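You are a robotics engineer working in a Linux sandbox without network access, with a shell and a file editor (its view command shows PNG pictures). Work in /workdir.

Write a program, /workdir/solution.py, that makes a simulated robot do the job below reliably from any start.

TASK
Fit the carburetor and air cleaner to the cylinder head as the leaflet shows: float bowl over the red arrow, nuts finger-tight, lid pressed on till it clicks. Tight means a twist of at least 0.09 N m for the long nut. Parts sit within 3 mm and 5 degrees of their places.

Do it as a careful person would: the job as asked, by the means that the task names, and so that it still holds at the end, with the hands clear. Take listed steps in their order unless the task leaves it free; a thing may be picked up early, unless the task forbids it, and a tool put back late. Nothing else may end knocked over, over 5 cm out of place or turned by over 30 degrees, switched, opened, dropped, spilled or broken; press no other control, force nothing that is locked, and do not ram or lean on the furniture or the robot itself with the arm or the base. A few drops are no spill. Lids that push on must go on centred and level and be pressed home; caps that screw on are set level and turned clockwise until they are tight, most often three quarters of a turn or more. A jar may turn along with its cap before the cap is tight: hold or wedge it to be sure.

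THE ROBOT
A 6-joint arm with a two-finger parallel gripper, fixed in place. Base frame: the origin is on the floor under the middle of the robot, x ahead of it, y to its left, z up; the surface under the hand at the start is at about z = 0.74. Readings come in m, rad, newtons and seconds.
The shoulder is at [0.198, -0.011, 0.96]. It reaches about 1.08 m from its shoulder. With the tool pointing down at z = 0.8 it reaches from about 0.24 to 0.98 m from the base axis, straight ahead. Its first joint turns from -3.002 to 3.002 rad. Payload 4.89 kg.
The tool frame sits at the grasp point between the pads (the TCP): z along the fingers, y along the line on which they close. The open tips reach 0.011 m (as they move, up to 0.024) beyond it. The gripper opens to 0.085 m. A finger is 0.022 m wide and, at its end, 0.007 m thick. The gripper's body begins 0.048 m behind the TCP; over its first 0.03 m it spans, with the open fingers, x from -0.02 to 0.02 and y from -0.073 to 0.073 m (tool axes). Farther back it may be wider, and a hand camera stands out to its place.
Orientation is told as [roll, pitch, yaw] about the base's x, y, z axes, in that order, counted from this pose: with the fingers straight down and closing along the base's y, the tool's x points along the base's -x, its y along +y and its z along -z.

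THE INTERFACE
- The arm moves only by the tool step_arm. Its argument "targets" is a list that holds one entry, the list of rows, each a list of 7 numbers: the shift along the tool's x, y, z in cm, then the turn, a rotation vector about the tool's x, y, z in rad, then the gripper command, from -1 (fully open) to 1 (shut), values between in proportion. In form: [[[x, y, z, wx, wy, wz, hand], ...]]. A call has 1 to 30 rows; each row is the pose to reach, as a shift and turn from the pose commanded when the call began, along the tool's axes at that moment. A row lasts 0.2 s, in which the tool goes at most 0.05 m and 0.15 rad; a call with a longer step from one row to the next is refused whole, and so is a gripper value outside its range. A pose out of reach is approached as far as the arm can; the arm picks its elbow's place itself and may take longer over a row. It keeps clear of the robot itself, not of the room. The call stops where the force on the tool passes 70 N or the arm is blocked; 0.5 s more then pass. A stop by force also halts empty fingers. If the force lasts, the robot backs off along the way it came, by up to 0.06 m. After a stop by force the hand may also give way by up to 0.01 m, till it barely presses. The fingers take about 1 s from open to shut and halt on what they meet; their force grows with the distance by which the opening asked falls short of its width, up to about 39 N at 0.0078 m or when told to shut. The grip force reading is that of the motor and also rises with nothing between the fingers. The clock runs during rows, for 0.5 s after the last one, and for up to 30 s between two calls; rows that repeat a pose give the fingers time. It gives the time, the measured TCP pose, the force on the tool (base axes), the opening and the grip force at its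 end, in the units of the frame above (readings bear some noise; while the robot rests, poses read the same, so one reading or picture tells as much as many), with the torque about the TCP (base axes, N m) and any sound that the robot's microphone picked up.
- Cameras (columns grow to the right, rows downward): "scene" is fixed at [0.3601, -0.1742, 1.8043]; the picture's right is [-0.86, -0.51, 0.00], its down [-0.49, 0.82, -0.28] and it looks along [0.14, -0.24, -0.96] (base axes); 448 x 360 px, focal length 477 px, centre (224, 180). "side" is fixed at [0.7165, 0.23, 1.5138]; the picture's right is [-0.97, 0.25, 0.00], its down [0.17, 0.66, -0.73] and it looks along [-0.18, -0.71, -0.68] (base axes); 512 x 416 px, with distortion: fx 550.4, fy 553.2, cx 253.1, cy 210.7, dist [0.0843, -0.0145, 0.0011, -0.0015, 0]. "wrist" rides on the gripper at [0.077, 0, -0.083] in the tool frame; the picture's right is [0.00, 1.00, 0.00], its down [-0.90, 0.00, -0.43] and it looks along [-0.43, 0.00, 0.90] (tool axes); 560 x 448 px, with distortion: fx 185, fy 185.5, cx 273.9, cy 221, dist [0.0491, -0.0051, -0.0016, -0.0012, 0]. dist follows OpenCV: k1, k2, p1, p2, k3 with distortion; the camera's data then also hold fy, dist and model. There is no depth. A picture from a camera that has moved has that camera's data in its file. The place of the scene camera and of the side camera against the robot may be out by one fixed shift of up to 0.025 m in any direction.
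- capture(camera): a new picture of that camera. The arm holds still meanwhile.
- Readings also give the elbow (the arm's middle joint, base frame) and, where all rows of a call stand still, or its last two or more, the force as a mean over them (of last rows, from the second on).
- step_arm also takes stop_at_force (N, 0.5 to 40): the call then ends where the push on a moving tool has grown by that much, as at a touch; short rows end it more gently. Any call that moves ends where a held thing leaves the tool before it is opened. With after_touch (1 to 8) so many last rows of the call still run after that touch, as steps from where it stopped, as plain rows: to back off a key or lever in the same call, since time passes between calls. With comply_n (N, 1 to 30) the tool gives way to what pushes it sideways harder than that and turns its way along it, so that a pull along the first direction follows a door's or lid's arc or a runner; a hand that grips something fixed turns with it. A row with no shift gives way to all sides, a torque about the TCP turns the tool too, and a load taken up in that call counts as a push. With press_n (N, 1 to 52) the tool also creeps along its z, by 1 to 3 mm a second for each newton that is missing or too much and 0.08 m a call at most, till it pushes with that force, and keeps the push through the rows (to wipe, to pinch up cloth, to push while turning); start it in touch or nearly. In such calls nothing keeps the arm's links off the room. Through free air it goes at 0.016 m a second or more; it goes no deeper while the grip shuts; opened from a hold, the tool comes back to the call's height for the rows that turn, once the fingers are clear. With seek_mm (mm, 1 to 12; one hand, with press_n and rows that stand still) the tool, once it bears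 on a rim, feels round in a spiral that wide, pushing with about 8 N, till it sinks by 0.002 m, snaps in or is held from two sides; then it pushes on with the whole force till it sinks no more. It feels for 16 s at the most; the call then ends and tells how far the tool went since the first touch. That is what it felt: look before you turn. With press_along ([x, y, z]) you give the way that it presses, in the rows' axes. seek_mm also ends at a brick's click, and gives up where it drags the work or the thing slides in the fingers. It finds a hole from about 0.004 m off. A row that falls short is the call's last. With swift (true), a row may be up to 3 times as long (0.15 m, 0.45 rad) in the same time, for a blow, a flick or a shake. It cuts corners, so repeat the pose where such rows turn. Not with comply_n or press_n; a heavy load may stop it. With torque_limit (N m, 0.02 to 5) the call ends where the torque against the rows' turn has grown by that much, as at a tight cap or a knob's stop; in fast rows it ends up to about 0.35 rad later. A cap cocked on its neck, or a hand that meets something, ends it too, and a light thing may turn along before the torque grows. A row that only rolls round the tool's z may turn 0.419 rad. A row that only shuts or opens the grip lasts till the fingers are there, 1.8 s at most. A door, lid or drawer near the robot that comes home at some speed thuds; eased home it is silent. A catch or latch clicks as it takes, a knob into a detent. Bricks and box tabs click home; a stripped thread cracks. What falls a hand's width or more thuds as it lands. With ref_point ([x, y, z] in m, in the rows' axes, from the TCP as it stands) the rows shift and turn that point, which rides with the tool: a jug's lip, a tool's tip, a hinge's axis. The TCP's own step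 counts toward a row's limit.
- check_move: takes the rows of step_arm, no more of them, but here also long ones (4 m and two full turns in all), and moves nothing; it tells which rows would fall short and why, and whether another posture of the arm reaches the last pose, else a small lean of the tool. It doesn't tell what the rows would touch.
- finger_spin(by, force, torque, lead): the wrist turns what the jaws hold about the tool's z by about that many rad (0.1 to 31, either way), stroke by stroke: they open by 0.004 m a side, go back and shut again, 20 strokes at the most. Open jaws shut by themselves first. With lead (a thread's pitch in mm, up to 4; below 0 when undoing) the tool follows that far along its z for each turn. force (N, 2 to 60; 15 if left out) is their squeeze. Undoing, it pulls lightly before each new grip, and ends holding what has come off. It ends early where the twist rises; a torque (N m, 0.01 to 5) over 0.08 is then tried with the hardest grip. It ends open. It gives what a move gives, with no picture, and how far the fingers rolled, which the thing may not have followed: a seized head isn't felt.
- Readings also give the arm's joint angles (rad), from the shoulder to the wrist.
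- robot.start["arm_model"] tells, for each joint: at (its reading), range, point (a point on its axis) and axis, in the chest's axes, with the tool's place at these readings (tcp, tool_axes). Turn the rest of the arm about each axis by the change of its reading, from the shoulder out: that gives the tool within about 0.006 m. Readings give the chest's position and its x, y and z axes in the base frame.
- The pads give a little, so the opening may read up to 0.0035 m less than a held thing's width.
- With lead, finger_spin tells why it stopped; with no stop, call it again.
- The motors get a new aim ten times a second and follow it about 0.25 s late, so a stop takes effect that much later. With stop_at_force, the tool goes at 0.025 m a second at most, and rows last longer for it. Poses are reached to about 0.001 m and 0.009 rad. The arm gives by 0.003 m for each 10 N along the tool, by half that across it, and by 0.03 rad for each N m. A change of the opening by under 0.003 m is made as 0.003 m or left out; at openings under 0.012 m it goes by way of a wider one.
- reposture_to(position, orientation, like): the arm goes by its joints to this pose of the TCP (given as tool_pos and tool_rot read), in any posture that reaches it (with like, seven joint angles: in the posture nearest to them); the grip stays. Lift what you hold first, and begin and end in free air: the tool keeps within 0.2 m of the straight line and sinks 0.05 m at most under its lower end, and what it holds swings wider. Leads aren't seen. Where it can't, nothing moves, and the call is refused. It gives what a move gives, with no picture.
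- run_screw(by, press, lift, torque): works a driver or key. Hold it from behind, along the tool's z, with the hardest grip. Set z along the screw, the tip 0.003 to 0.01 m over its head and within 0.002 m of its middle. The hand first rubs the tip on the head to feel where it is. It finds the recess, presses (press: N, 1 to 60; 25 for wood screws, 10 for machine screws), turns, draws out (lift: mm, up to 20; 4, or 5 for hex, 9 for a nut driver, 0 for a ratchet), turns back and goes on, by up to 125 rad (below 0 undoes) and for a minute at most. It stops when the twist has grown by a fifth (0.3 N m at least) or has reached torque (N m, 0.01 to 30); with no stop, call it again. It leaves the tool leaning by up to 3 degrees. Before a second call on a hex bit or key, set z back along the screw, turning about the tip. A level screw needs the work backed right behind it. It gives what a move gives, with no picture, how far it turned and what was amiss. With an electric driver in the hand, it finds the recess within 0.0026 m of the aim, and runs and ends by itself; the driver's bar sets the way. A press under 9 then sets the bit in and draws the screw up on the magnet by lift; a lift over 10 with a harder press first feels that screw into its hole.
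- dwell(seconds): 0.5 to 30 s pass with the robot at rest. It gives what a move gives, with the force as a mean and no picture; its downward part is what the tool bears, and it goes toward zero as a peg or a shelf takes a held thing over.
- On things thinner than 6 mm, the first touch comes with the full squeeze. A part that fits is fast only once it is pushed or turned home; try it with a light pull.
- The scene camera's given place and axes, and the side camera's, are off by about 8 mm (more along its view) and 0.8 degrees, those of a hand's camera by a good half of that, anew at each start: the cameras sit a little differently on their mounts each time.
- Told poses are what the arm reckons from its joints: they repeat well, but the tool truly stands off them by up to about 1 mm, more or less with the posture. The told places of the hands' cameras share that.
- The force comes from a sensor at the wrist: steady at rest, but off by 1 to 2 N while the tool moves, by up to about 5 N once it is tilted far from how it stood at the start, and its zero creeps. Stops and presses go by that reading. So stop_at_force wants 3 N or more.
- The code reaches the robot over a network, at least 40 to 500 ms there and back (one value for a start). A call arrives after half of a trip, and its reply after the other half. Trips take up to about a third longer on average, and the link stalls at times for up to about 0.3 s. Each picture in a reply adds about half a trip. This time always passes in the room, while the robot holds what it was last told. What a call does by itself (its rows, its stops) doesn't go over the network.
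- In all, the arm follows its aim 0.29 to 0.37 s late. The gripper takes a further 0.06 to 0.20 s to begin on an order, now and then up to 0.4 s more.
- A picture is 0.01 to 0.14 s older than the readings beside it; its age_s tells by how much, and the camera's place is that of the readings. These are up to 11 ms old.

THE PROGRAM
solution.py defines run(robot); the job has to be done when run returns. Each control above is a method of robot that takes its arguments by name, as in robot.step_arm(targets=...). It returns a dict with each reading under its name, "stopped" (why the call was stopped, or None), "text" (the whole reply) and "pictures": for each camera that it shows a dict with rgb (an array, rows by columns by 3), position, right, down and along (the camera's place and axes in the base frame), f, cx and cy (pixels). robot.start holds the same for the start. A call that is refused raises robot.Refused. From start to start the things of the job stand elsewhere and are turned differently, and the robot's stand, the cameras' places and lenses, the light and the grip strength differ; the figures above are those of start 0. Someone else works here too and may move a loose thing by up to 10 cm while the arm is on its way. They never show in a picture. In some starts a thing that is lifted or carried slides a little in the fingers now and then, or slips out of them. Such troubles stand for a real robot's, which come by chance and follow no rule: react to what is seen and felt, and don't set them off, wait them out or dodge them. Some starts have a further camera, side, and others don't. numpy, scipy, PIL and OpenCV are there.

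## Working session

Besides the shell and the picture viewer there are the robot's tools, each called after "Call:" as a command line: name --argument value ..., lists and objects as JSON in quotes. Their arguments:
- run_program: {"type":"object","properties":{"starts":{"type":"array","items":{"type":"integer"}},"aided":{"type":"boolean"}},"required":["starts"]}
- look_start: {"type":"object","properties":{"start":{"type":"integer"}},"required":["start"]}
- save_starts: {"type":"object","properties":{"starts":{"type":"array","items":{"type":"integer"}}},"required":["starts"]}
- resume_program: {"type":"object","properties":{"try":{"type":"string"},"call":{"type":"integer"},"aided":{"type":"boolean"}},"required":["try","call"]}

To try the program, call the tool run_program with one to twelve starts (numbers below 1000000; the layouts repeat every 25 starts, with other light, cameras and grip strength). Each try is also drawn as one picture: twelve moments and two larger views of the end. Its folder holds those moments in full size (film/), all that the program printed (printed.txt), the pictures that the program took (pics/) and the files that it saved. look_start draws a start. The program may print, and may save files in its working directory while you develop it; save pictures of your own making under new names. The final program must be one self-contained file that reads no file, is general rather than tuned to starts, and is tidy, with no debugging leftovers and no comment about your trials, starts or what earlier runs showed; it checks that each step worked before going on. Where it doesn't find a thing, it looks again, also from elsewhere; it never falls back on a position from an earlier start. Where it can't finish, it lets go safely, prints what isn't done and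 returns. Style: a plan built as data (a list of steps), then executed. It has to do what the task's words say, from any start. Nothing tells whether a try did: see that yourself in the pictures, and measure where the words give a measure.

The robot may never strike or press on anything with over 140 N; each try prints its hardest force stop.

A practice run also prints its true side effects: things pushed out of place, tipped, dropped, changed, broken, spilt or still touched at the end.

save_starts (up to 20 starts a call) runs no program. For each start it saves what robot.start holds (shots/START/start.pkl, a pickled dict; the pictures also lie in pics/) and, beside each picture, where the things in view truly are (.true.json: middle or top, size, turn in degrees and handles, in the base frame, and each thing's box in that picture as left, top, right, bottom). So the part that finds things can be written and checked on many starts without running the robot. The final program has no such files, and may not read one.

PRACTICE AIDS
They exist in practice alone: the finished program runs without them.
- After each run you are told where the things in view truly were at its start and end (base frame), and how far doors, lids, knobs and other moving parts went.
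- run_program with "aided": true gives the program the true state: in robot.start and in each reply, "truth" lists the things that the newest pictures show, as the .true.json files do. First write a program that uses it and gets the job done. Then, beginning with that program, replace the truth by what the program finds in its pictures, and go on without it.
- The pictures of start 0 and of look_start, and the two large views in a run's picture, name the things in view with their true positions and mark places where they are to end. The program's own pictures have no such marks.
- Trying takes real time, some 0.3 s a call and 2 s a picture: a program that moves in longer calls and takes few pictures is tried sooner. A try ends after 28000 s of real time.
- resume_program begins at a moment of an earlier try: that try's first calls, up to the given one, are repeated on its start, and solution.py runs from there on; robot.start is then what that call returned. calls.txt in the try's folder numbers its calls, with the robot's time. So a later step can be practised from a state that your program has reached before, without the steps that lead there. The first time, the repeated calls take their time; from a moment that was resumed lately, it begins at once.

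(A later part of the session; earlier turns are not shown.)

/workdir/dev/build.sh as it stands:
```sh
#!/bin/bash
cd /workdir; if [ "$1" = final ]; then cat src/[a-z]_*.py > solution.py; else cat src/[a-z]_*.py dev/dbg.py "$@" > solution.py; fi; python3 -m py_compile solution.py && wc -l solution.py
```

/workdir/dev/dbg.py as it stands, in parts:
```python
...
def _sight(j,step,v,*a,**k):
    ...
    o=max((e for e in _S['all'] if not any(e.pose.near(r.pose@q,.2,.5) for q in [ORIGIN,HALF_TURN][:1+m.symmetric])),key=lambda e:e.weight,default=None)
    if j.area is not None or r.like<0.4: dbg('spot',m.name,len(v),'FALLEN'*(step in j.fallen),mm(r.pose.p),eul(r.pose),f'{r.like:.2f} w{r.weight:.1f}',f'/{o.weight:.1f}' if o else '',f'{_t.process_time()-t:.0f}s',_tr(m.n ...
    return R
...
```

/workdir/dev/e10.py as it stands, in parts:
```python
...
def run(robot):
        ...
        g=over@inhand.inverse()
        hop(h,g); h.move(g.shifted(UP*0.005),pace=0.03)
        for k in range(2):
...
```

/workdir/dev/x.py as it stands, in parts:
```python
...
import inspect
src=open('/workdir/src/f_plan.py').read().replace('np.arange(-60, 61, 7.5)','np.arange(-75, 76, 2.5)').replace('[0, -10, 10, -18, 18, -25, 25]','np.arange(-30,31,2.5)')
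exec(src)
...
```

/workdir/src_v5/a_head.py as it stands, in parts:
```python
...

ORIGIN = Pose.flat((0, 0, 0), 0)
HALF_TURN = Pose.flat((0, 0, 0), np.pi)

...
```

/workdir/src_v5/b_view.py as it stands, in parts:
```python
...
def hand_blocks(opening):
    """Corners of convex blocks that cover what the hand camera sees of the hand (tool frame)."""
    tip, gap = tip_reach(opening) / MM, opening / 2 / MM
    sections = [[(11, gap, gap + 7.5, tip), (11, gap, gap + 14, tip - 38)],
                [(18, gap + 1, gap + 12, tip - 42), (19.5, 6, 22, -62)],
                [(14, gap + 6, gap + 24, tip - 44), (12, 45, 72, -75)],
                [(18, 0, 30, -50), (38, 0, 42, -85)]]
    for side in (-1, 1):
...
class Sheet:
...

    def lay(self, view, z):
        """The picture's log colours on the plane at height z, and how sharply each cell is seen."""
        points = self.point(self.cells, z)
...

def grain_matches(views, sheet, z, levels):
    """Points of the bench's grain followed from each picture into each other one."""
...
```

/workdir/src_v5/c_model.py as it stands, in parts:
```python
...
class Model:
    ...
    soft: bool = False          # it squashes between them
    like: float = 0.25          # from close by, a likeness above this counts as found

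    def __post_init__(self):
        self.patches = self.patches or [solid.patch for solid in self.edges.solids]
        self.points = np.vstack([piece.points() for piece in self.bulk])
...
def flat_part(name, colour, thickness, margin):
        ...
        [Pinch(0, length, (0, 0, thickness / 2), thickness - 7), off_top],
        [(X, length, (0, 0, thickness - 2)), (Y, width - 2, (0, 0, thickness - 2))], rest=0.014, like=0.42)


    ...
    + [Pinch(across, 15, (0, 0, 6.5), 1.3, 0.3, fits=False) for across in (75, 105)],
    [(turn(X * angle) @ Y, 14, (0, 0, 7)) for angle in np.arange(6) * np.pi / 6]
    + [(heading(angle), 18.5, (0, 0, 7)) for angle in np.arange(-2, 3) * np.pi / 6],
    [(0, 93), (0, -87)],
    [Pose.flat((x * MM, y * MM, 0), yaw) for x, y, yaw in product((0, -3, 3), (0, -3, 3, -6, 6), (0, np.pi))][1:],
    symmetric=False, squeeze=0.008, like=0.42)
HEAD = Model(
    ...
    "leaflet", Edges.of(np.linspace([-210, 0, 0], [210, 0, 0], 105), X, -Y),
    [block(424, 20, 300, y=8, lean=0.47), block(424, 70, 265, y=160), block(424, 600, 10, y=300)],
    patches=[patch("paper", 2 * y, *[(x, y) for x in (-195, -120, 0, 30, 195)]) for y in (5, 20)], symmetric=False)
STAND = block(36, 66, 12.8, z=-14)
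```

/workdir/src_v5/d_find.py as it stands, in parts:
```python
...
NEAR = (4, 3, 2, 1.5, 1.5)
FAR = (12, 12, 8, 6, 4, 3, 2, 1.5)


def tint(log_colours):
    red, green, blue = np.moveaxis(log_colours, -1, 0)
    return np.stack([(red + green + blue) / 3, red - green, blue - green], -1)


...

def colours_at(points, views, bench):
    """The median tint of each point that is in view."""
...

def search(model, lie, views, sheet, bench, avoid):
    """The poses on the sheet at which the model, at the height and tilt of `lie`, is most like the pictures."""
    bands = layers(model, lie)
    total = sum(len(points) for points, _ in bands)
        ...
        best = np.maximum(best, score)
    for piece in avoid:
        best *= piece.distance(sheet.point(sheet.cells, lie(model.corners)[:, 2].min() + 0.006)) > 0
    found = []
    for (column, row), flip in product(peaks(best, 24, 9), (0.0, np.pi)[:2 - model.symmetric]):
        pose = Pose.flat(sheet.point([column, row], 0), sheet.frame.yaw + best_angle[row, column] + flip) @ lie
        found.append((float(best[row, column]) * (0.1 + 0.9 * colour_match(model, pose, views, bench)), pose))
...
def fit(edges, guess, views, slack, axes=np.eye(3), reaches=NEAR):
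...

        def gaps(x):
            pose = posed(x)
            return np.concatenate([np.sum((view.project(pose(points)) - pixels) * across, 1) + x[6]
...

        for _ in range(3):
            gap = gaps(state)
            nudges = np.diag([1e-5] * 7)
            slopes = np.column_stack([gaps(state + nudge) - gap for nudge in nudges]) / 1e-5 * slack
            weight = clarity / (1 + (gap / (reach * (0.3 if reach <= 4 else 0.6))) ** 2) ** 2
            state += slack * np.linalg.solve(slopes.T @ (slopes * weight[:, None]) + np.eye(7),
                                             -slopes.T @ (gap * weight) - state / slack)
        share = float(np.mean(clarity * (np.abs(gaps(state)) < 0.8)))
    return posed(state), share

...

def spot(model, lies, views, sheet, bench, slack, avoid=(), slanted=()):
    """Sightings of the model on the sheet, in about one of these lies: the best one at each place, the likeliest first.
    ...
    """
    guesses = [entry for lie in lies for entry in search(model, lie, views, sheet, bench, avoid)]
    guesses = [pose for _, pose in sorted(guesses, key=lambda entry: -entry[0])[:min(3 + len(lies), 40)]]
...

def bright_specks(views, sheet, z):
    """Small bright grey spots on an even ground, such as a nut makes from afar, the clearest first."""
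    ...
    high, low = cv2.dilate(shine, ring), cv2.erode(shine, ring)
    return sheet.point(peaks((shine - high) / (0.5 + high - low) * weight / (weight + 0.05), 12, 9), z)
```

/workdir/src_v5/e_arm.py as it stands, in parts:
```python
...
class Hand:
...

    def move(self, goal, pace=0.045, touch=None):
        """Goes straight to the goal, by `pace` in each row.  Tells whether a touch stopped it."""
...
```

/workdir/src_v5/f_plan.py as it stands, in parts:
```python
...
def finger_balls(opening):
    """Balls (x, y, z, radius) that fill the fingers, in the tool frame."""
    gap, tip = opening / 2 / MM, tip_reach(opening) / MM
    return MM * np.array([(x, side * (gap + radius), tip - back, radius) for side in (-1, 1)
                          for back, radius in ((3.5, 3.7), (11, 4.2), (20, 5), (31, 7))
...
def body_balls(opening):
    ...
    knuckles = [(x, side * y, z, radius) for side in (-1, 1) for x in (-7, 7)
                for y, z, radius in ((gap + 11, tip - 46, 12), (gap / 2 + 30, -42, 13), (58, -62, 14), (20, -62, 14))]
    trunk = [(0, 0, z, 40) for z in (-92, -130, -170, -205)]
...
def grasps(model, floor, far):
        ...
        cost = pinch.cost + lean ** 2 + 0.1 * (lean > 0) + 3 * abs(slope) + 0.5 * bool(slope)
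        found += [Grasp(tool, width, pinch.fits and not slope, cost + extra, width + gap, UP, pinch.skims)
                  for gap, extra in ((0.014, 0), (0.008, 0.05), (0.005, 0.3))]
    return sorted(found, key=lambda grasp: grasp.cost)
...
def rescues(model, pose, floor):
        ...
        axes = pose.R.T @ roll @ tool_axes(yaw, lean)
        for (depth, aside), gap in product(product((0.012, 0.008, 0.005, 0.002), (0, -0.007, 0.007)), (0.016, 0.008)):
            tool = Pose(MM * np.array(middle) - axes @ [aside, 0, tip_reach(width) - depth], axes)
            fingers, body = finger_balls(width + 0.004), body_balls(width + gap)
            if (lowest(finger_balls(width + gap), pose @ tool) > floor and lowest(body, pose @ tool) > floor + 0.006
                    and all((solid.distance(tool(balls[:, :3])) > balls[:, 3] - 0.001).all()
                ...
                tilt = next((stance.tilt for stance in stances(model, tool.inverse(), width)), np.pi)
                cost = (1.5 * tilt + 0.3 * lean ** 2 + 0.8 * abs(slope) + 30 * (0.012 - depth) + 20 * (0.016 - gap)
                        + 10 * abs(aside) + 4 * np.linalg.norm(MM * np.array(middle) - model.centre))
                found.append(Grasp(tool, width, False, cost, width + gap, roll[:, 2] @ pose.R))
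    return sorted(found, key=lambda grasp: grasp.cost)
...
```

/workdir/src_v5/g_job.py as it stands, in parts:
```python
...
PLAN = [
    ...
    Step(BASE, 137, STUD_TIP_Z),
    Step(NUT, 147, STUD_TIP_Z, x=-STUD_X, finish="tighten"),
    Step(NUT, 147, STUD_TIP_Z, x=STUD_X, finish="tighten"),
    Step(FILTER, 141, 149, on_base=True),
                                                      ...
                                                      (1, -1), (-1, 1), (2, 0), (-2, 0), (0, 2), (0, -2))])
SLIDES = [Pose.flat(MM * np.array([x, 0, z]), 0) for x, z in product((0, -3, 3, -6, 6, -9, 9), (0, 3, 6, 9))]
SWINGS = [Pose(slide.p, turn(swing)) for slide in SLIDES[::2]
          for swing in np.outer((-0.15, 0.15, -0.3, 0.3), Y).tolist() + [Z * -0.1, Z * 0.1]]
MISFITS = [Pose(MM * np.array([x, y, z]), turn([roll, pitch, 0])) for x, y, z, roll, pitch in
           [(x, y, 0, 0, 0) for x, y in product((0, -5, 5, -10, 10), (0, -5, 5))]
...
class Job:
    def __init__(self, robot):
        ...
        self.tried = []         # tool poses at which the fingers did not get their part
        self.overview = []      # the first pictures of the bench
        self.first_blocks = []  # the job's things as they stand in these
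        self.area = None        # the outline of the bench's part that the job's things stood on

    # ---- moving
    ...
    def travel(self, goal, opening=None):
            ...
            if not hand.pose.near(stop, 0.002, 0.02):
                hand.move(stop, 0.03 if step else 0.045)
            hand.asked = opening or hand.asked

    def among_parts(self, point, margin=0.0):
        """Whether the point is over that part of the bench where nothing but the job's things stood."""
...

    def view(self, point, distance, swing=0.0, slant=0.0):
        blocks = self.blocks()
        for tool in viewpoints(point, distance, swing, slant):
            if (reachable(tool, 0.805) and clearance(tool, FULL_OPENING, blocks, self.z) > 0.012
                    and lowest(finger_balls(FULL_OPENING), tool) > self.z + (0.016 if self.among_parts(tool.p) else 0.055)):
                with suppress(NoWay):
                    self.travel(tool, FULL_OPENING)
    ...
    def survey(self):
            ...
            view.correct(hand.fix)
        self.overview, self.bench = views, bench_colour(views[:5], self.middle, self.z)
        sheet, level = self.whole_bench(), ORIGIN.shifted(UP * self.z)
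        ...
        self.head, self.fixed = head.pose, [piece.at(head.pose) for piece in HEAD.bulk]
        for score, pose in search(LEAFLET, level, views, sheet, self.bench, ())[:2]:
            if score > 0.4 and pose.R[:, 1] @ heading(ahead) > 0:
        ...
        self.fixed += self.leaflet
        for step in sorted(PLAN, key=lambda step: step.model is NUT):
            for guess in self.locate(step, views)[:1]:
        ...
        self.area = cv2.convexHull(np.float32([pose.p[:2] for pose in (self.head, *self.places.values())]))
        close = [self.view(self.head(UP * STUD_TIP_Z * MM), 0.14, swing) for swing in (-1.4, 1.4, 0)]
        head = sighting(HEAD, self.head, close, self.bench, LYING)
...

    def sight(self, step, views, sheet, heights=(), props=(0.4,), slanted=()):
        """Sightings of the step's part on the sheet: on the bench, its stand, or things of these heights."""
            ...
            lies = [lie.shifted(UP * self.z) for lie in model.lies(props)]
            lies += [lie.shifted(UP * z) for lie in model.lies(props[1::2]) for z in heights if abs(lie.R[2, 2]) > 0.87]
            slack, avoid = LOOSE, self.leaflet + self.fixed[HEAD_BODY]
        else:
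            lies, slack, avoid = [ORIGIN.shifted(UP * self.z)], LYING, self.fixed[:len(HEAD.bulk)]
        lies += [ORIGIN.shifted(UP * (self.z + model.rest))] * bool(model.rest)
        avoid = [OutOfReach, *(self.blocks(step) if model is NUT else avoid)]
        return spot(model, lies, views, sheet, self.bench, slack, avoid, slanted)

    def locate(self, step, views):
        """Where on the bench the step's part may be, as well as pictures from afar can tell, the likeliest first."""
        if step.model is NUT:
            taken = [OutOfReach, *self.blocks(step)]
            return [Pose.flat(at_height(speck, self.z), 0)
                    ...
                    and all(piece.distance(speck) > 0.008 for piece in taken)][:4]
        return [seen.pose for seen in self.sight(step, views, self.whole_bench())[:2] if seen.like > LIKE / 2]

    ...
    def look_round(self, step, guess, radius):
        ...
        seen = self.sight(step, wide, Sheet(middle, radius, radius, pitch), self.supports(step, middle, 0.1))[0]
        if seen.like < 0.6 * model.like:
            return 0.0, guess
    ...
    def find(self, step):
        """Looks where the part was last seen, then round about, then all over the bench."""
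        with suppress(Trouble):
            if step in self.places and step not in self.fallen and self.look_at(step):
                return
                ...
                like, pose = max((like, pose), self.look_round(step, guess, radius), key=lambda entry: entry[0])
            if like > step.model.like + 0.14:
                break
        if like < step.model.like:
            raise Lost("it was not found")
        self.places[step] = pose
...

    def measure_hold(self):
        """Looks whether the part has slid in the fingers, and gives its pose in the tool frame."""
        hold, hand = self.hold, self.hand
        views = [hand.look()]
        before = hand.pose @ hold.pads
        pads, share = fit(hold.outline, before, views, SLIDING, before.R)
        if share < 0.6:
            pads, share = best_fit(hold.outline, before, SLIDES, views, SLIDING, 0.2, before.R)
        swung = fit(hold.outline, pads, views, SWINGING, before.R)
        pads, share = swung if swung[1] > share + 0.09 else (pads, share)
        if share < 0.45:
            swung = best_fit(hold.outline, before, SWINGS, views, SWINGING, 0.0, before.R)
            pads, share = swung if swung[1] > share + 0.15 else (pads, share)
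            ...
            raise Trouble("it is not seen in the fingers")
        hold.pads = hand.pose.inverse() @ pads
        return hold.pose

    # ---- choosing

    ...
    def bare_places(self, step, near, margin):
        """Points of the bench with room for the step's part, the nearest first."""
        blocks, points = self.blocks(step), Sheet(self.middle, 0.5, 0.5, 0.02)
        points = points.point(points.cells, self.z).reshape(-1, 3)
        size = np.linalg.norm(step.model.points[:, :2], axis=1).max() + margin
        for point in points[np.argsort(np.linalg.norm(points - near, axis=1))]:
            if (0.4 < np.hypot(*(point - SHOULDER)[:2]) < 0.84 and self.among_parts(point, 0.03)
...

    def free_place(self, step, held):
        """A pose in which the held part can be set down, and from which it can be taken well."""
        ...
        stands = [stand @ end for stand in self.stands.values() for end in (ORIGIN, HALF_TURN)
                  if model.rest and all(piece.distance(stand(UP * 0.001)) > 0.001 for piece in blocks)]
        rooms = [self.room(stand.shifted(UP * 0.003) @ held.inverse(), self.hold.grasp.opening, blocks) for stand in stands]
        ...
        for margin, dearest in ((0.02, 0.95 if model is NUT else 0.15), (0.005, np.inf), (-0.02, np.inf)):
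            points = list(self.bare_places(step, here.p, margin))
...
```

```bash
cd /workdir && cat > dev/ed1.py <<'E'
exec(open('dev/edit.py').read())
edit('src/a_head.py',
('''ORIGIN = Pose.flat((0, 0, 0), 0)
''','''def gap(things, points):
    """For each point, its distance from the nearest of these things; below zero within one."""
    return np.min([thing.distance(points) for thing in things], 0)


ORIGIN = Pose.flat((0, 0, 0), 0)
'''))
edit('src/b_view.py',
('''    def lay(self, view, z):
''','''    def cell(self, points):
        cells = np.round(self.frame.inverse()(points)[..., :2] / self.step).astype(np.int32) + self.half
        return np.clip(cells, 0, 2 * self.half)

    def lay(self, view, z):
'''),
('''def grain_matches(''','''class Region:
    """A part of the bench, marked on a sheet."""

    def __init__(self, sheet, marks):
        inward, outward = (cv2.distanceTransform(np.uint8(mask), cv2.DIST_L2, 5) for mask in (marks, ~marks))
        self.sheet, self.gaps = sheet, (outward - inward) * sheet.step

    def distance(self, points):
        cells = self.sheet.cell(points)
        return self.gaps[cells[..., 1], cells[..., 0]]


def grain_matches('''))
edit('src/c_model.py',
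('''    like: float = 0.25          # from close by, a likeness above this counts as found
''','''    like: float = 0.25          # from close by, a likeness above this counts as found
    like_fallen: float = 0.25   # the same where it may lie in any way
    like_sure: float = 0.39     # a likeness above this ends a search at once
'''),
('''rest=0.014, like=0.42)''','''rest=0.014,
        like=0.42, like_fallen=0.42, like_sure=0.56)'''),
('''symmetric=False, squeeze=0.008, like=0.42)''','''symmetric=False, squeeze=0.008, like=0.37, like_fallen=0.46, like_sure=0.53)'''),
('''    [(turn(X * angle) @ Y, 14, (0, 0, 7)) for angle in np.arange(6) * np.pi / 6]
''','''    [(turn(X * angle) @ Y, 14, (x, 0, 7)) for angle in np.arange(6) * np.pi / 6 for x in (0, -5)]
'''),
('''    [block(424, 20, 300, y=8, lean=0.47), block(424, 70, 265, y=160), block(424, 600, 10, y=300)],
''','''    [block(424, 20, 300, y=8, lean=0.47), block(424, 70, 265, y=160), block(424, 600, 10, y=300),
     block(3000, 1000, 1000, y=660)],       # the last block is the wall behind it
'''))
edit('src/d_find.py',
('''def search(model, lie, views, sheet, bench, avoid):
    """The poses on the sheet at which the model, at the height and tilt of `lie`, is most like the pictures."""
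''','''def search(model, lie, views, sheet, bench, avoid=(), supports=()):
    """The poses on the sheet at which the model, at the height and tilt of `lie`, is most like the pictures.

    They keep out of all that is in `avoid`, and near to one of the `supports`, if any are given.
    """
'''),
('''    for piece in avoid:
        best *= piece.distance(sheet.point(sheet.cells, lie(model.corners)[:, 2].min() + 0.006)) > 0
    found = []
    for (column, row), flip in product(peaks(best, 24, 9), (0.0, np.pi)[:2 - model.symmetric]):
''','''    cells, floor = peaks(best, 2000, 9), lie(model.corners)[:, 2].min()
    if avoid:
        cells = cells[gap(avoid, sheet.point(cells, floor + 0.006)) > 0]
    if supports:
        cells = cells[gap(supports, sheet.point(cells, floor)) < span * sheet.step]
    found = []
    for (column, row), flip in product(cells[:24], (0.0, np.pi)[:2 - model.symmetric]):
'''),
('''def spot(model, lies, views, sheet, bench, slack, avoid=(), slanted=()):''','''def spot(model, lies, views, sheet, bench, slack, avoid=(), supports=(), slanted=()):'''),
('''search(model, lie, views, sheet, bench, avoid)]''','''search(model, lie, views, sheet, bench, avoid, supports)]'''),
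('''        for _ in range(3):
            gap = gaps(state)
            nudges = np.diag([1e-5] * 7)
            slopes = np.column_stack([gaps(state + nudge) - gap for nudge in nudges]) / 1e-5 * slack
            weight = clarity / (1 + (gap / (reach * (0.3 if reach <= 4 else 0.6))) ** 2) ** 2
            state += slack * np.linalg.solve(slopes.T @ (slopes * weight[:, None]) + np.eye(7),
                                             -slopes.T @ (gap * weight) - state / slack)
        share = float(np.mean(clarity * (np.abs(gaps(state)) < 0.8)))
''','''        for _ in range(3):
            error = errors(state)
            slopes = np.column_stack([errors(state + nudge) - error for nudge in 1e-5 * np.eye(7)]) / 1e-5 * slack
            weight = clarity / (1 + (error / (reach * (0.3 if reach <= 4 else 0.6))) ** 2) ** 2
            state += slack * np.linalg.solve(slopes.T @ (slopes * weight[:, None]) + np.eye(7),
                                             -slopes.T @ (error * weight) - state / slack)
        share = float(np.mean(clarity * (np.abs(errors(state)) < 0.8)))
'''),
('''        def gaps(x):
            pose = posed(x)''','''        def errors(x):
            pose = posed(x)'''),
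('''def colours_at(points''','''def not_bench(views, sheet, z, bench):
    """Marks the cells of the sheet at which most pictures show another colour than the bench's."""
    laid = [sheet.lay(view, z) for view in views]
    return sum(sharpness ** 2 * (np.any(np.abs(tint(colours) - bench) > (0.55, 0.16, 0.16), -1) - 0.6)
               for colours, sharpness in laid) > 0


def colours_at(points'''),
('''    return sheet.point(peaks((shine - high) / (0.5 + high - low) * weight / (weight + 0.05), 12, 9), z)''',
 '''    return sheet.point(peaks((shine - high) / (0.5 + high - low) * weight / (weight + 0.05), 30, 9), z)'''))
edit('src/b_view.py',
('''    tip, gap = tip_reach(opening) / MM, opening / 2 / MM
    sections = [[(11, gap, gap + 7.5, tip), (11, gap, gap + 14, tip - 38)],
                [(18, gap + 1, gap + 12, tip - 42), (19.5, 6, 22, -62)],
                [(14, gap + 6, gap + 24, tip - 44), (12, 45, 72, -75)],
''','''    tip, pad = tip_reach(opening) / MM, opening / 2 / MM
    sections = [[(11, pad, pad + 7.5, tip), (11, pad, pad + 14, tip - 38)],
                [(18, pad + 1, pad + 12, tip - 42), (19.5, 6, 22, -62)],
                [(14, pad + 6, pad + 24, tip - 44), (12, 45, 72, -75)],
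'''))
edit('src/e_arm.py',('pace=0.045','pace=0.03'))
edit('src/f_plan.py',
('''    gap, tip = opening / 2 / MM, tip_reach(opening) / MM
    return MM * np.array([(x, side * (gap + radius)''','''    pad, tip = opening / 2 / MM, tip_reach(opening) / MM
    return MM * np.array([(x, side * (pad + radius)'''),
('''    gap, tip = opening / 2 / MM, tip_reach(opening) / MM
    knuckles''','''    pad, tip = opening / 2 / MM, tip_reach(opening) / MM
    knuckles'''),
('((gap + 11, tip - 46, 12), (gap / 2 + 30,','((pad + 11, tip - 46, 12), (pad / 2 + 30,'),
('''width + gap, UP, pinch.skims)
                  for gap, extra in''','''width + play, UP, pinch.skims)
                  for play, extra in'''),
('for (depth, aside), gap in product','for (depth, aside), play in product'),
('body_balls(width + gap)','body_balls(width + play)'),('finger_balls(width + gap)','finger_balls(width + play)'),
('(0.016 - gap)','(0.016 - play)'),('cost, width + gap, roll','cost, width + play, roll'))
edit('src/g_job.py',
('''    Step(NUT, 147, STUD_TIP_Z, x=-STUD_X, finish="tighten"),
    Step(NUT, 147, STUD_TIP_Z, x=STUD_X, finish="tighten"),''','''    Step(NUT, 147.8, STUD_TIP_Z, x=-STUD_X, finish="tighten"),
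    Step(NUT, 147.8, STUD_TIP_Z, x=STUD_X, finish="tighten"),'''),
('UP * (0.008 + tip_reach(0.012))','UP * (0.007 + tip_reach(0.012))'),
('''        self.overview = []      # the first pictures of the bench
        self.first_blocks = []  # the job's things as they stand in these
        self.area = None        # the outline of the bench's part that the job's things stood on
''','''        self.area = None        # the part of the bench that the job's things stood on
        self.foreign = None     # where other things stand, and all that is far from the area
'''),
('hand.move(stop, 0.03 if step else 0.045)','hand.move(stop)'),
(('    def among_parts(','    def view('),''),
('''                    and lowest(finger_balls(FULL_OPENING), tool) > self.z + (0.016 if self.among_parts(tool.p) else 0.055)):
''','''                    and lowest(finger_balls(FULL_OPENING), tool) > self.z + headroom):
'''),
('''        for tool in viewpoints(point, distance, swing, slant):
''','''        for tool in viewpoints(point, distance, swing, slant):
            headroom = 0.016 if self.foreign.distance(tool.p) > 0.08 else 0.065
'''),
('self.overview, self.bench = views, bench_colour(views[:5], self.middle, self.z)','self.bench = bench_colour(views[:5], self.middle, self.z)'),
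('sheet, self.bench, ())[:2]','sheet, self.bench)[:2]'),
(('        for step in sorted(PLAN, key=lambda step: step.model is NUT):','        close = [self.view(self.head(UP'),
'''        self.note_places([step for step in PLAN if step.model is not NUT], views)
        self.stands = {step: pose for step, pose in self.places.items() if pose.p[2] > self.z + 0.008}
        self.fixed += [STAND.at(pose) for pose in self.stands.values()]
        self.chart(views)
        self.note_places([step for step in PLAN if step.model is NUT], views)
'''),
('''    def sight(self, step''','''    def note_places(self, steps, views):
        for step in steps:
            for guess in self.locate(step, views)[:1]:
                self.places[step] = guess

    def chart(self, views):
        """Maps the area of the job's things, and what else stands on the bench that is larger than a nut."""
        sheet = Sheet(self.middle, 0.6, 0.9, 0.004, bearing(self.middle))
        points = sheet.point(sheet.cells, self.z + 0.005)
        hull = cv2.convexHull(sheet.cell([pose.p for pose in (self.head, *self.places.values())]))
        self.area = Region(sheet, cv2.fillConvexPoly(np.zeros(points.shape[:2], np.uint8), hull, 1) > 0)
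        others = not_bench(views, sheet, self.z, self.bench) & (gap(self.blocks(), points) > 0.03)
        _, labels, sizes, _ = cv2.connectedComponentsWithStats(np.uint8(others))
        others &= sizes[labels, cv2.CC_STAT_AREA] > 30
        self.foreign = Region(sheet, others | (self.area.distance(points) > 0.27))

    def sight(self, step'''),
(('''            lies += [lie.shifted(UP * z) for lie in model.lies(props[1::2])''','''    def locate('''),
'''            lies += [lie.shifted(UP * z) for lie in model.lies(props[1::2]) for z in heights
                     if model is NUT or abs(lie.R[2, 2]) > 0.87]
            slack, avoid = LOOSE, self.leaflet + self.fixed[HEAD_BODY]
        else:
            lies, slack, avoid = [ORIGIN.shifted(UP * self.z)], LYING, self.fixed[:len(HEAD.bulk)]
        lies += [ORIGIN.shifted(UP * (self.z + model.rest))] * bool(model.rest)
        avoid = [OutOfReach, *([self.foreign, *self.blocks(step)] if model is NUT else avoid)]
        supports = [BENCH.at(ORIGIN.shifted(UP * self.z)), *self.blocks(step)]
        return spot(model, lies, views, sheet, self.bench, slack, avoid, supports, slanted)

'''),
(('''            taken = [OutOfReach, *self.blocks(step)]''','''        return [seen.pose for seen in self.sight('''),
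'''            specks = bright_specks(views, self.whole_bench(), self.z + 0.009)
            specks = specks[gap([OutOfReach, self.foreign, *self.blocks(step)], specks) > 0.008]
            return [Pose.flat(at_height(speck, self.z), 0) for speck in specks[:3]]
'''),
('if seen.like < 0.6 * model.like:','if seen.like < 0.6 * model.like_fallen:'),
('''        with suppress(Trouble):
            if step in self.places and step not in self.fallen''','''        if step.model is NUT:           # it mostly falls on its side, as it lay at first
            self.fallen.discard(step)
        with suppress(Trouble):
            if step in self.places and step not in self.fallen'''),
('if like > step.model.like + 0.14:','if like > step.model.like_sure:'),
('''        if like < step.model.like:
            raise Lost''','''        if like < step.model.like_fallen:
            raise Lost'''),
('''        hold.pads = hand.pose.inverse() @ pads
        return hold.pose
''','''        if hold.step.model is NUT:      # it is too small and shiny to tell its distance, or a slight shift
            if np.linalg.norm(np.cross(pads.p - before.p, unit(before.p - views[0].camera.p))) < 0.0015:
                return hold.pose
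            raise Trouble("it has slid in the fingers")
        hold.pads = hand.pose.inverse() @ pads
        return hold.pose
'''),
(('''        for point in points[np.argsort(np.linalg.norm(points - near''','''    def free_place('''),
'''        radii = np.linalg.norm((points - SHOULDER)[:, :2], axis=1)
        points = points[(radii > 0.4) & (radii < 0.84) & (self.area.distance(points) < 0.06)
                        & (gap([self.foreign, *self.blocks(step)], points) > size)]
        return points[np.argsort(np.linalg.norm(points - near, axis=1))]

'''),
('''        blocks, points = self.blocks(step), Sheet(self.middle, 0.5, 0.5, 0.02)
        points = points.point(points.cells, self.z).reshape(-1, 3)
''','''        sheet = Sheet(self.middle, 0.5, 0.5, 0.02)
        points = sheet.point(sheet.cells, self.z).reshape(-1, 3)
'''),
('points = list(self.bare_places(step, here.p, margin))','points = self.bare_places(step, here.p, margin)'),
('''if model.rest and all(piece.distance(stand(UP * 0.001)) > 0.001 for piece in blocks)]''','''if model.rest and gap(blocks, stand(UP * 0.001)) > 0.001]'''),
('''(all(piece.distance(level(model.points)).min() > 0.01 for piece in blocks)''','''(gap(blocks, level(model.points)).min() > 0.01'''),
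)
edit('src/c_model.py',('STAND = block(36, 66, 12.8, z=-14)\n','STAND = block(36, 66, 12.8, z=-14)\nBENCH = block(4000, 4000, 50, z=-50)\n'))
E
python3 dev/ed1.py && grep -n "\bgap\b" src/*.py | cut -c1-150
```

```text
src/a_head.py:116:def gap(things, points):
src/d_find.py:123:        cells = cells[gap(avoid, sheet.point(cells, floor + 0.006)) > 0]
src/d_find.py:125:        cells = cells[gap(supports, sheet.point(cells, floor)) < span * sheet.step]
src/g_job.py:192:        others = not_bench(views, sheet, self.z, self.bench) & (gap(self.blocks(), points) > 0.03)
src/g_job.py:216:            specks = specks[gap([OutOfReach, self.foreign, *self.blocks(step)], specks) > 0.008]
src/g_job.py:379:                        & (gap([self.foreign, *self.blocks(step)], points) > size)]
src/g_job.py:386:                  if model.rest and gap(blocks, stand(UP * 0.001)) > 0.001]
src/g_job.py:395:                if (gap(blocks, level(model.points)).min() > 0.01
```

```bash
cd /workdir && cat > dev/ed2.py <<'E'
exec(open('dev/edit.py').read())
edit('src/g_job.py',
(('''        if hold.step.model is NUT:      # it is too small''','''    # ---- choosing'''),
'''        if hold.step.model is NUT:      # it is too small and shiny to tell its distance, or a slight shift
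            seen_shift = np.cross(pads.p - before.p, unit(before.p - views[0].camera.p))
            if np.linalg.norm(seen_shift) < 0.0015 and pads.gap_to(before)[1] < 0.1:
                return hold.pose
        hold.pads = hand.pose.inverse() @ pads
        if hold.step.model is NUT:
            raise Trouble("it has slid in the fingers")
        return hold.pose

'''))
E
python3 dev/ed2.py; cat dev/plan.py; python3 - <<'E'
import pickle,glob
print({f.split('_')[-1][:-4]:len(pickle.load(open(f,'rb'))['leaflet']) for f in sorted(glob.glob('/workdir/v/sv_*.pkl'))})
E
cat > dev/t25.py <<'E'
# replay of nut holds
exec(open('/workdir/dev/rv.py').read())
class H: pass
for d in sorted(glob.glob('/workdir/runs/'+sys.argv[1])):
    r=Run(d); HS={n:Pose(h[1],h[2]) for n,h in r.D['holds'].items() if h[0]=='long nut'}; out=[]
    for n in sorted(HS):
        if n-1 not in HS:
            v=r.view(n-1); pads=Pose.flat(UP*(tip_reach(v.opening)-.004),0); held=HS[n]
            j=Job.__new__(Job); j.hand=H(); j.hand.gripping=True
            j.hold=Hold(PLAN[6],None,pads,pads.inverse()@held,traced(NUT.edges,v.tool@held,v,v.tool@pads)); out.append('|'); dead=False
        if dead: continue
        v=r.view(n); j.hand.pose=v.tool; j.hand.look=lambda:v
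        t=min((t for t in r.D['pics'][n-1][3] if t['name']=='long nut'),key=lambda t:np.linalg.norm(np.array(t['centre'])-v.tool.p),default=None)
        e=t and ((v.tool@held).inverse()(np.array(t['centre']))*1000-[0,0,7]).round(1)
        try: j.measure_hold(); out.append('.' if e is None or np.abs(e).max()<2.3 else f'MISS{n}{e}')
        except Trouble as x: out.append(f'p{n} {x} {e}'); dead=True
    print(d[-11:],' '.join(out))
E
python3 dev/t25.py '05[0-4]*'
```

```text
exec(open('/workdir/dev/lib.py').read())
HEADS=pickle.load(open('/workdir/dev/heads.pkl','rb'))
OFFS={'insulator block':(0,12),'carburetor':(2.5,-11.2)}
class Rob:
    def __init__(s,k): s.start=pickle.load(open(f'/workdir/shots/{k}/start.pkl','rb'))
def relayout(j,rng):
    """positions as in another layout, jittered, with new turns, not overlapping"""
    k=int(rng.integers(25)); o,_=make(k); new={}; obs=[b for b in j.fixed]
    def clear(bl): return all(b.distance(a.pose.p)>0.015 and a.distance(b.pose.p)>0.02 for a in obs for b in bl) and all(a.distance(np.linspace(b.points(),b.points()[::-1][[2,1,0]*9] if 0 else np.roll(b.points(),3,0),4).reshape(-1,3)).min()>0.006 for a in obs for b in bl)
    rel={s:o.head.inverse()@p for s,p in o.places.items()}; G=[s for s in PLAN if s.model.rest]
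    for s in [PLAN[2]]+[s for s in PLAN if s not in G]:
        for _ in range(300):
            p=j.head@Pose.flat(rel[s].p+[*rng.normal(0,.035,2),0],rel[s].yaw+rng.normal(0,.3) if s in G else rng.uniform(-np.pi,np.pi))
            ps={q:p@rel[s].inverse()@rel[q] for q in G} if s in G else {s:p}
            bl=[b.at(v) for q,v in ps.items() for b in q.model.bulk+([STAND] if q in G else [])]
            if clear(bl) and all(.33<np.hypot(*v.p[:2])<(1.07 if s not in G else .98) for v in ps.values()): break
        new.update(ps); obs+=bl
    j.places=new
def make(k,seed=0,jit=0.0):
    rng=np.random.default_rng(seed*100+k); j=Job(Rob(k)); h=j.hand; T=truth(k); log=[]
    j.head=Pose.flat(at_height(HEADS[k][0],.74),np.round(HEADS[k][1]/(np.pi/4))*np.pi/4); j.fixed=[b.at(j.head) for b in HEAD.bulk]
    for t in T:
        if t['name']=='carburetor leaflet':
            y=np.radians(t['yaw']); j.fixed+=[b.at(Pose.flat(at_height(t['centre'],.74)-.091*heading(y+np.pi/2),y)) for b in LEAFLET.bulk]; break
    for s in PLAN:
        t=next(t for t in T if t['name']==s.model.name); T.remove(t)
        y=np.radians(t['yaw']) if s.model is not NUT else rng.uniform(-np.pi,np.pi); o=OFFS.get(s.model.name,(0,0))
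        j.places[s]=Pose.flat(at_height(t['centre'],.74+s.model.rest)-turn_z(y)@[o[0]*MM,o[1]*MM,0],y)
    if seed>=10: relayout(j,rng)
    j.fixed+=[STAND.at(p) for s,p in j.places.items() if s.model.rest]
    j.stands={s:p for s,p in j.places.items() if s.model.rest}; j.first_blocks=j.blocks()
    j.area=cv2.convexHull(np.float32([p.p[:2] for p in (j.head,*j.places.values())]))
    j.calls=0
    def follow(poses,**o):
        j.calls+=1
        for p in poses:
            if not (np.linalg.norm(posture(p)[2][2]-SHOULDER)<0.816 and abs(posture(p)[1])<3.05): log.append(f'UNREACH {np.linalg.norm(posture(p)[2][2]-SHOULDER):.3f} {posture(p)[1]:.2f}'); break
        h.pose=h.aim=poses[-1]; h.opening=max(h.asked,j.hold.grasp.width if j.hold else 0); h.gripping=True; h.reply=dict(stopped=None,text='heard twist')
    h.follow=follow; h.look=lambda:None; h.order=lambda *a,**k:None
    j.still_there=lambda *a:True; j.measure_hold=lambda:j.hold.pose
    def find(step): j.view(at_height(j.places[step].p,j.z),0.15,0)
    j.find=find
    ch=j.grasp_for
    def grasp_for(step,pose):
        g=ch(step,pose)
        if g is None: log.append('NO GRASP')
        elif g.cost>(0.6 if step.model is not NUT else 0.9): log.append(f"{step.model.name[-9:]}:{'' if g.fits else 'FETCH '}c{g.cost:.2f} l{np.degrees(lean_of(pose@g.tool)):.0f} o{(g.opening-g.width)*1000:.0f}")
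        return g
    j.grasp_for=grasp_for
    def recover(s,t):
        log.append(f'!!{s.model.name}: {t} (held {bool(j.hold)})'); j.hold=None; j.places[s]=j.goals(s)[0]; j.hand.pose=j.hand.aim=Pose(j.head(UP*.3),tool_axes(bearing(j.head.p)))
    j.recover=recover
    return j,log
def traced(*a): return None
def fit(e,g,*a): return g,1.0
def best_fit(e,g,*a): return g,1.0
def colour_match(*a): return 1.0
def colours_at(p,*a): return np.zeros((len(p),3))
def test(k,seed=0):
    j,log=make(k,seed); t=time.time()
    try: [j.view(j.head(UP*STUD_TIP_Z*MM),0.14,s) for s in (-1.4,1.4,0)]
    except Trouble as e: log.append(f'!!HEADVIEW {e}')
    for s in PLAN:
        try: j.carry_out(s)
        except Trouble as e: log.append(f'!!!{e}')
        j.done.append(s)
    return f'{k}/{seed} {time.time()-t:.0f}s '+' | '.join(log)
if __name__=='__main__':
    from multiprocessing import Pool
    ks=eval(sys.argv[1]) if len(sys.argv)>1 else range(25); seeds=eval(sys.argv[2]) if len(sys.argv)>2 else [0]
    with Pool(2) as p:
        for l in p.starmap(test,[(k,s) for s in seeds for k in ks],1): print(l)
{'0': 3, '1': 3, '11': 3, '12': 3, '13': 3, '14': 3, '15': 3, '16': 3, '17': 3, '18': 3, '19': 3, '2': 3, '20': 3, '21': 3, '22': 3, '23': 3, '24': 3, '4': 3, '7': 3, '9': 3}
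050_start11 | . . | MISS81[2.3 0.2 1.2] .
050_start12 | . . . | . .
/050_start7 | . . | . | . .
/050_start9 | . . | . .
051_start13 | . . . | . .
051_start14 | . . | . .
051_start15 | . | . . . . . . . | . .
051_start16 | . . . | . . | . .
051_start17 | . . | . .
051_start18 | . . . | . .
052_start19 | . . | . .
052_start20 | . . | . .
052_start21 | . . | . .
052_start22 | . . | . .
/053_start0 | . . | . .
/053_start1 | . . | . .
/053_start2 | . . | . .
053_start22 | . . | . .
053_start23 | . . | . .
053_start24 | . . MISS71[ 3.1  1.4 -0.7] p72 it has slid in the fingers [ 5.2  1.1 -0.7] | . p126 it has slid in the fingers [ 0.3  0.5 -1. ] | . .
/054_start4 | . . | MISS87[ 2.4  0.7 -0.7] .
```

```bash
cd /workdir && cat > dev/t26.py <<'E'
# nut holds: best share near / far (across the line of sight)
exec(open('/workdir/dev/rv.py').read())
rows=[]
for d in sorted(glob.glob('/workdir/runs/'+sys.argv[1])):
    r=Run(d); HS={n:Pose(h[1],h[2]) for n,h in r.D['holds'].items() if h[0]=='long nut'}
    for n in sorted(HS):
        if n-1 not in HS:
            v=r.view(n-1); pads=Pose.flat(UP*(tip_reach(v.opening)-.004),0); held=HS[n]; part=pads.inverse()@held
            ol=traced(NUT.edges,v.tool@held,v,v.tool@pads); k=0
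        k+=1
        if k>4: continue
        v=r.view(n); before=v.tool@pads
        t=min((t for t in r.D['pics'][n-1][3] if t['name']=='long nut'),key=lambda t:np.linalg.norm(np.array(t['centre'])-v.tool.p),default=None)
        e=t and ((v.tool@held).inverse()(np.array(t['centre']))*1000-[0,0,7]).round(1)
        c0=(before@part)(NUT.centre); ray=unit(c0-v.camera.p)
        F=[fit(ol,before@o,[v],SLIDING,before.R) for o in SLIDES]
        S=np.array([(np.linalg.norm(np.cross((p@part)(NUT.centre)-c0,ray))*1000,s) for p,s in F])
        near=S[S[:,0]<1.5]; far=S[S[:,0]>=1.5]
        rows.append((far[:,1].max()-(near[:,1].max() if len(near) else 0),d[-11:],n,S[0].round(2),near[near[:,1].argmax()].round(2) if len(near) else None,far[far[:,1].argmax()].round(2),e))
for x in sorted(rows,key=lambda x:-x[0])[:16]: print(round(x[0],2),*x[1:])
print(len(rows))
E
python3 dev/t26.py '05[0-4]*'
```

```text
0.21 053_start24 72 [0.03 0.35] [0.51 0.47] [3.8  0.68] [ 5.2  1.1 -0.7]
0.14 053_start24 71 [0.45 0.59] [0.18 0.64] [1.64 0.78] [ 3.1  1.4 -0.7]
0.06 053_start24 126 [0.01 0.46] [0.2  0.61] [1.92 0.67] [ 0.3  0.5 -1. ]
0.03 053_start22 100 [0.04 0.61] [0.32 0.64] [2.29 0.67] [ 0.3 -0.8 -0.7]
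0.01 /054_start4 88 [0.06 0.68] [0.08 0.68] [2.   0.69] [ 0.4  1.3 -1.1]
0.01 /050_start7 169 [0.63 0.65] [1.31 0.72] [2.59 0.73] [-0.4 -0.2  0.3]
-0.02 053_start24 128 [0.34 0.43] [0.44 0.65] [2.42 0.63] [ 0.7  0.4 -0.9]
-0.03 /053_start2 72 [0.13 0.57] [0.15 0.64] [1.68 0.61] [ 0.1  0.5 -0.9]
-0.03 053_start24 127 [0.21 0.41] [0.21 0.61] [2.16 0.58] [-0.1  0.5 -1.2]
-0.03 /050_start9 89 [0.54 0.88] [0.54 0.88] [2.16 0.85] [-0.2  0.6 -0.6]
-0.04 052_start20 71 [0.38 0.71] [1.37 0.78] [1.66 0.74] [-0.4  1.1  0.6]
-0.04 050_start12 100 [0.7  0.73] [0.7  0.73] [2.04 0.69] [-0.7 -0.1  0.4]
-0.05 052_start22 71 [0.57 0.65] [0.76 0.84] [2.43 0.78] [ 0.3 -1.   0.6]
-0.05 051_start17 99 [0.7  0.74] [0.87 0.83] [2.08 0.78] [ 0.1  0.2 -0.7]
-0.05 051_start15 257 [0.48 0.57] [0.48 0.57] [12.66  0.51] [-0.3 -0.9  0.1]
-0.06 /053_start1 90 [0.53 0.8 ] [0.32 0.81] [1.72 0.75] [-0.2 -0.4  1.9]
100
```

```bash
cd /workdir && cat > dev/ed3.py <<'E'
exec(open('dev/edit.py').read())
edit('src/g_job.py',
(('''    def measure_hold(self):''','''    # ---- choosing'''),
'''    def measure_hold(self):
        """Looks whether the part has slid in the fingers, and gives its pose in the tool frame."""
        hold, hand = self.hold, self.hand
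        view = hand.look()
        before = hand.pose @ hold.pads
        pads, share = (stayed if hold.step.model is NUT else followed)(hold.outline, before, view)
        if share < 0.3 or not hand.gripping:
            raise Trouble("it is not seen where it was gripped")
        hold.pads = hand.pose.inverse() @ pads
        return hold.pose

'''),
(('SLIDES = [','MISFITS = ['),''))
edit('src/d_find.py',
('''def bright_specks(''','''def followed(edges, before, view):
    """The pose of a held thing that may have slid or swung in the fingers, and the share of its edges shown there."""
    pose, share = fit(edges, before, [view], SLIDING, before.R)
    if share < 0.6:
        pose, share = best_fit(edges, before, SLIDES, [view], SLIDING, 0.2, before.R)
    swung = fit(edges, pose, [view], SWINGING, before.R)
    pose, share = swung if swung[1] > share + 0.09 else (pose, share)
    if share < 0.45:
        swung = best_fit(edges, before, SWINGS, [view], SWINGING, 0.0, before.R)
        pose, share = swung if swung[1] > share + 0.15 else (pose, share)
    return pose, share


def stayed(edges, before, view):
    """The same for a thing too small and shiny to be followed: its share is zero if it has slid."""
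    middle = edges.point.mean(0)
    sight, shares = unit(before(middle) - view.camera.p), {True: 0.0, False: 0.0}
    for slide in SLIDES:
        pose, share = fit(edges, before @ slide, [view], SLIDING, before.R)
        same = bool(np.linalg.norm(np.cross(pose(middle) - before(middle), sight)) < 0.0015)
        shares[same] = max(shares[same], share)
    return before, shares[True] * (shares[False] < shares[True] + 0.1)


def bright_specks('''),
('''FAR = (12, 12, 8, 6, 4, 3, 2, 1.5)
''','''FAR = (12, 12, 8, 6, 4, 3, 2, 1.5)

# Where fits of a held thing begin, in the tool's axes.
SLIDES = [Pose.flat(MM * np.array([x, 0, z]), 0) for x, z in product((0, -3, 3, -6, 6, -9, 9), (0, 3, 6, 9))]
SWINGS = [Pose(slide.p, turn(swing)) for slide in SLIDES[::2]
          for swing in (*np.outer((-0.15, 0.15, -0.3, 0.3), Y), Z * -0.1, Z * 0.1)]
'''))
edit('dev/plan.py',
('''; j.first_blocks=j.blocks()
    j.area=cv2.convexHull(np.float32([p.p[:2] for p in (j.head,*j.places.values())]))
''','''
    nuts={s:j.places.pop(s) for s in PLAN if s.model is NUT}; j.chart([]); j.places.update(nuts)
'''),
('''def colours_at(p,*a): return np.zeros((len(p),3))''','''def not_bench(v,sheet,*a): return np.zeros(sheet.cells.shape[:2],bool)'''))
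edit('dev/dbg.py',('if j.area is not None or r.like<0.4','if j.foreign is not None or r.like<0.4'))
E
python3 dev/ed3.py; python3 dev/t25.py '05[34]*'; export OMP_NUM_THREADS=1 OPENBLAS_NUM_THREADS=1; time python3 dev/plan.py "range(25)" "[0]" | cut -c1-220
```

```text
/053_start0 | . . | . .
/053_start1 | . . | . .
/053_start2 | . . | . .
053_start22 | . . | . .
053_start23 | . . | . .
053_start24 | . . p71 it is not seen where it was gripped [ 3.1  1.4 -0.7] | . . . . . . . . . p134 it is not seen where it was gripped [-0.6  0.7 -1.3] | . .
/054_start4 | . . | MISS87[ 2.4  0.7 -0.7] .
0/0 9s 
1/0 12s tor block:c0.64 l23 o14 | long nut:FETCH c2.36 l0 o14
2/0 12s 
3/0 20s eaner lid:FETCH c3.41 l18 o14
4/0 10s cer plate:FETCH c3.04 l0 o14
5/0 11s arburetor:FETCH c4.39 l51 o14
6/0 12s or gasket:c0.83 l8 o5 | arburetor:FETCH c2.71 l45 o14 | long nut:FETCH c2.03 l0 o14
7/0 11s tor block:c0.91 l30 o14 | long nut:FETCH c2.26 l23 o14
8/0 15s cer plate:c0.71 l15 o14 | long nut:FETCH c2.04 l0 o14
9/0 9s 
10/0 11s cer plate:c0.74 l15 o8
11/0 19s long nut:FETCH c2.01 l0 o14 | long nut:FETCH c2.05 l0 o14
12/0 10s 
13/0 10s 
14/0 10s 
15/0 13s long nut:FETCH c2.00 l0 o14
16/0 13s long nut:c1.09 l23 o14 | long nut:FETCH c2.02 l0 o14
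17/0 16s long nut:FETCH c2.24 l23 o14 | eaner lid:FETCH c4.12 l26 o14
18/0 10s long nut:c1.11 l23 o14
19/0 12s long nut:FETCH c2.15 l15 o14
20/0 9s long nut:c0.96 l23 o14
21/0 10s 
22/0 14s long nut:c0.97 l23 o14
23/0 11s tor block:c0.78 l30 o14
24/0 22s long nut:FETCH c2.15 l15 o14
real	2m47.514s
user	5m0.522s
sys	0m0.779s
```

```bash
cd /workdir && cat > dev/t27.py <<'E'
exec(open('/workdir/dev/rv.py').read())
r=Run('/workdir/runs/053_start24'); j=Replay(r,24); j.survey()
print([(s.model.name,(p.p*1000).round()) for s,p in j.places.items() if s.model is NUT])
for s in PLAN[:6]: j.places[s]=j.goals(s)[0]; j.done.append(s)
s=PLAN[6]; j.fallen.add(s); j.places[s]=Pose.flat(at_height(j.seat(s).p,j.z),0); mid=j.places[s](NUT.centre)
t=time.time(); hs=j.supports(s,mid,.1); print(sorted(hs))
V=[r.view(n) for n in (81,82,83)]
R=j.sight(s,V,Sheet(mid,.17,.17,.001),hs)
def show(R):
    for e in R[:4]: print((e.pose(NUT.centre)*1000).round(1),np.degrees((e.pose@NUT_LYING).tilt).round(),round(e.like,2),round(e.weight,1))
show(R); print(time.time()-t)
ims=[crop(v,(.564,.039,.89),40,4,[(NUT,R[0].pose,(0,255,0))]) for v in V+[r.view(n) for n in (76,77,78,79,80)]]
grid(ims,4)
p=Pose.flat((.564,.039,.881),0.3)@NUT_LYING.inverse(); j.places[s]=p; t=time.time()
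g=j.grasp_for(s,p); print(g and (g.cost,g.opening,lean_of(p@g.tool),(p@g.tool).p),time.time()-t)
E
python3 dev/t27.py
```

```text
[('long nut', array([ 423., -229.,  740.])), ('long nut', array([ 736., -525.,  740.]))]
[0.759, 0.804, 0.807, 0.8190000000000001, 0.8220000000000001, 0.87, 0.873, 0.876, 0.882, 0.891]
[565.7  39.1 889.2] 1.0 0.75 17.1
[564.1  41.2 902.5] 10.0 0.5 11.3
[612.1 -39.8 816.5] 90.0 0.42 9.6
[612.2  53.4 816.5] 89.0 0.39 9.0
47.73784041404724
(np.float64(2.5308217403504245), 0.03, 0.5585053606381852, array([0.566 , 0.0327, 0.9176])) 22.56786561012268
```

View /workdir/v/a.png

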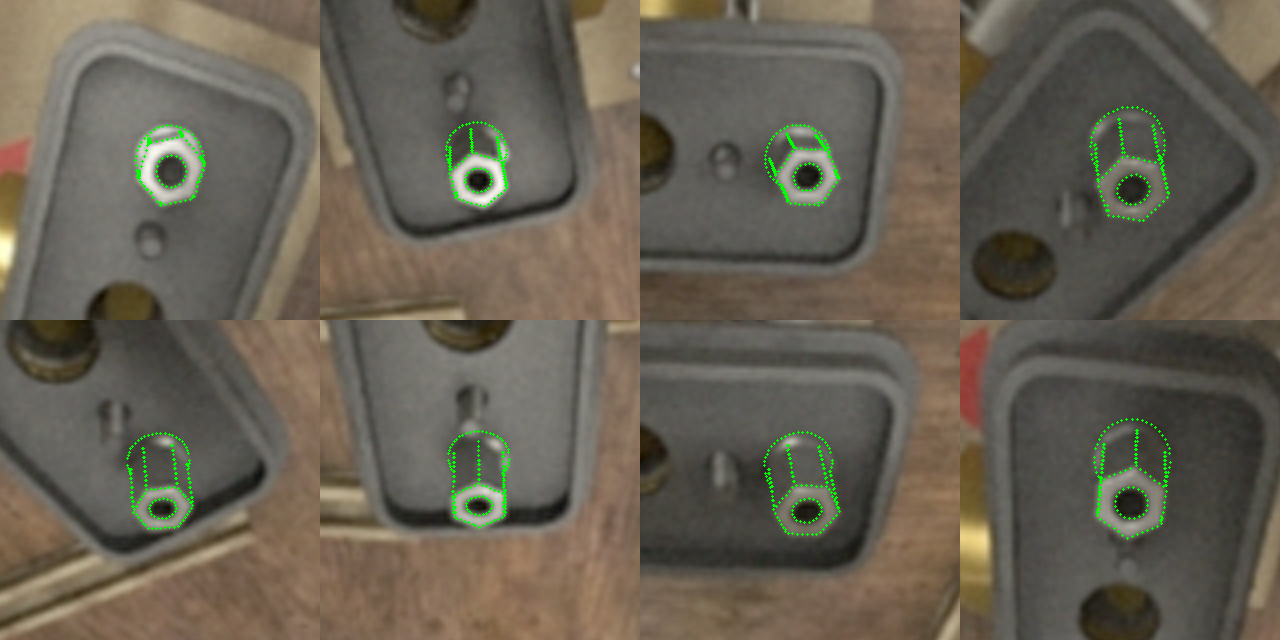

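```bash
cd /workdir && grep -h "SEATED long nut" runs/05[0-4]*/dbg.txt | sed 's/.*rv([^)]*) \(0\.[0-9]*\).*/\1/' | sort | uniq -c | awk '{printf "%s×%s ",$2,$1}'; echo; grep -h "NOT SEATED" runs/05[0-4]*/dbg.txt | cut -c1-150
```

```text
0.31×1 0.52×1 0.55×1 0.57×2 0.58×2 0.59×2 0.60×1 0.61×1 0.62×1 0.63×2 0.64×6 0.65×4 0.66×3 0.67×4 0.68×4 0.69×6 0.70×6 0.71×4 0.72×5 0.73×2 0.74×6 0.75×4 0.76×4 0.77×6 0.78×1 0.79×2 0.80×2 0.83×1 
[1044s p117]   NOT SEATED air cleaner base (-0.0 -0.1 0.0) rv(0.000 0.001 2.356) 0.31 TRUE (608 -614 746) y86 t0
[980s p100]   NOT SEATED long nut (-21.5 -0.1 165.1) rv(-3.139 -0.061 0.003) 0.74 TRUE (565 421 896) y-180 t180
[703s p80]   NOT SEATED long nut (-14.8 8.6 7.4) rv(0.002 2.275 -2.165) 0.31 TRUE (564 39 890) y120 t0
```

```bash
cd /workdir && cat > dev/ed4.py <<'E'
exec(open('dev/edit.py').read())
edit('src/g_job.py',
('''self.bench)) < LIKE:
                continue''','''self.bench)) < (NUT.like if model is NUT else LIKE):
                continue'''))
E
python3 dev/ed4.py; dev/build.sh
```

```text
2019 solution.py
```

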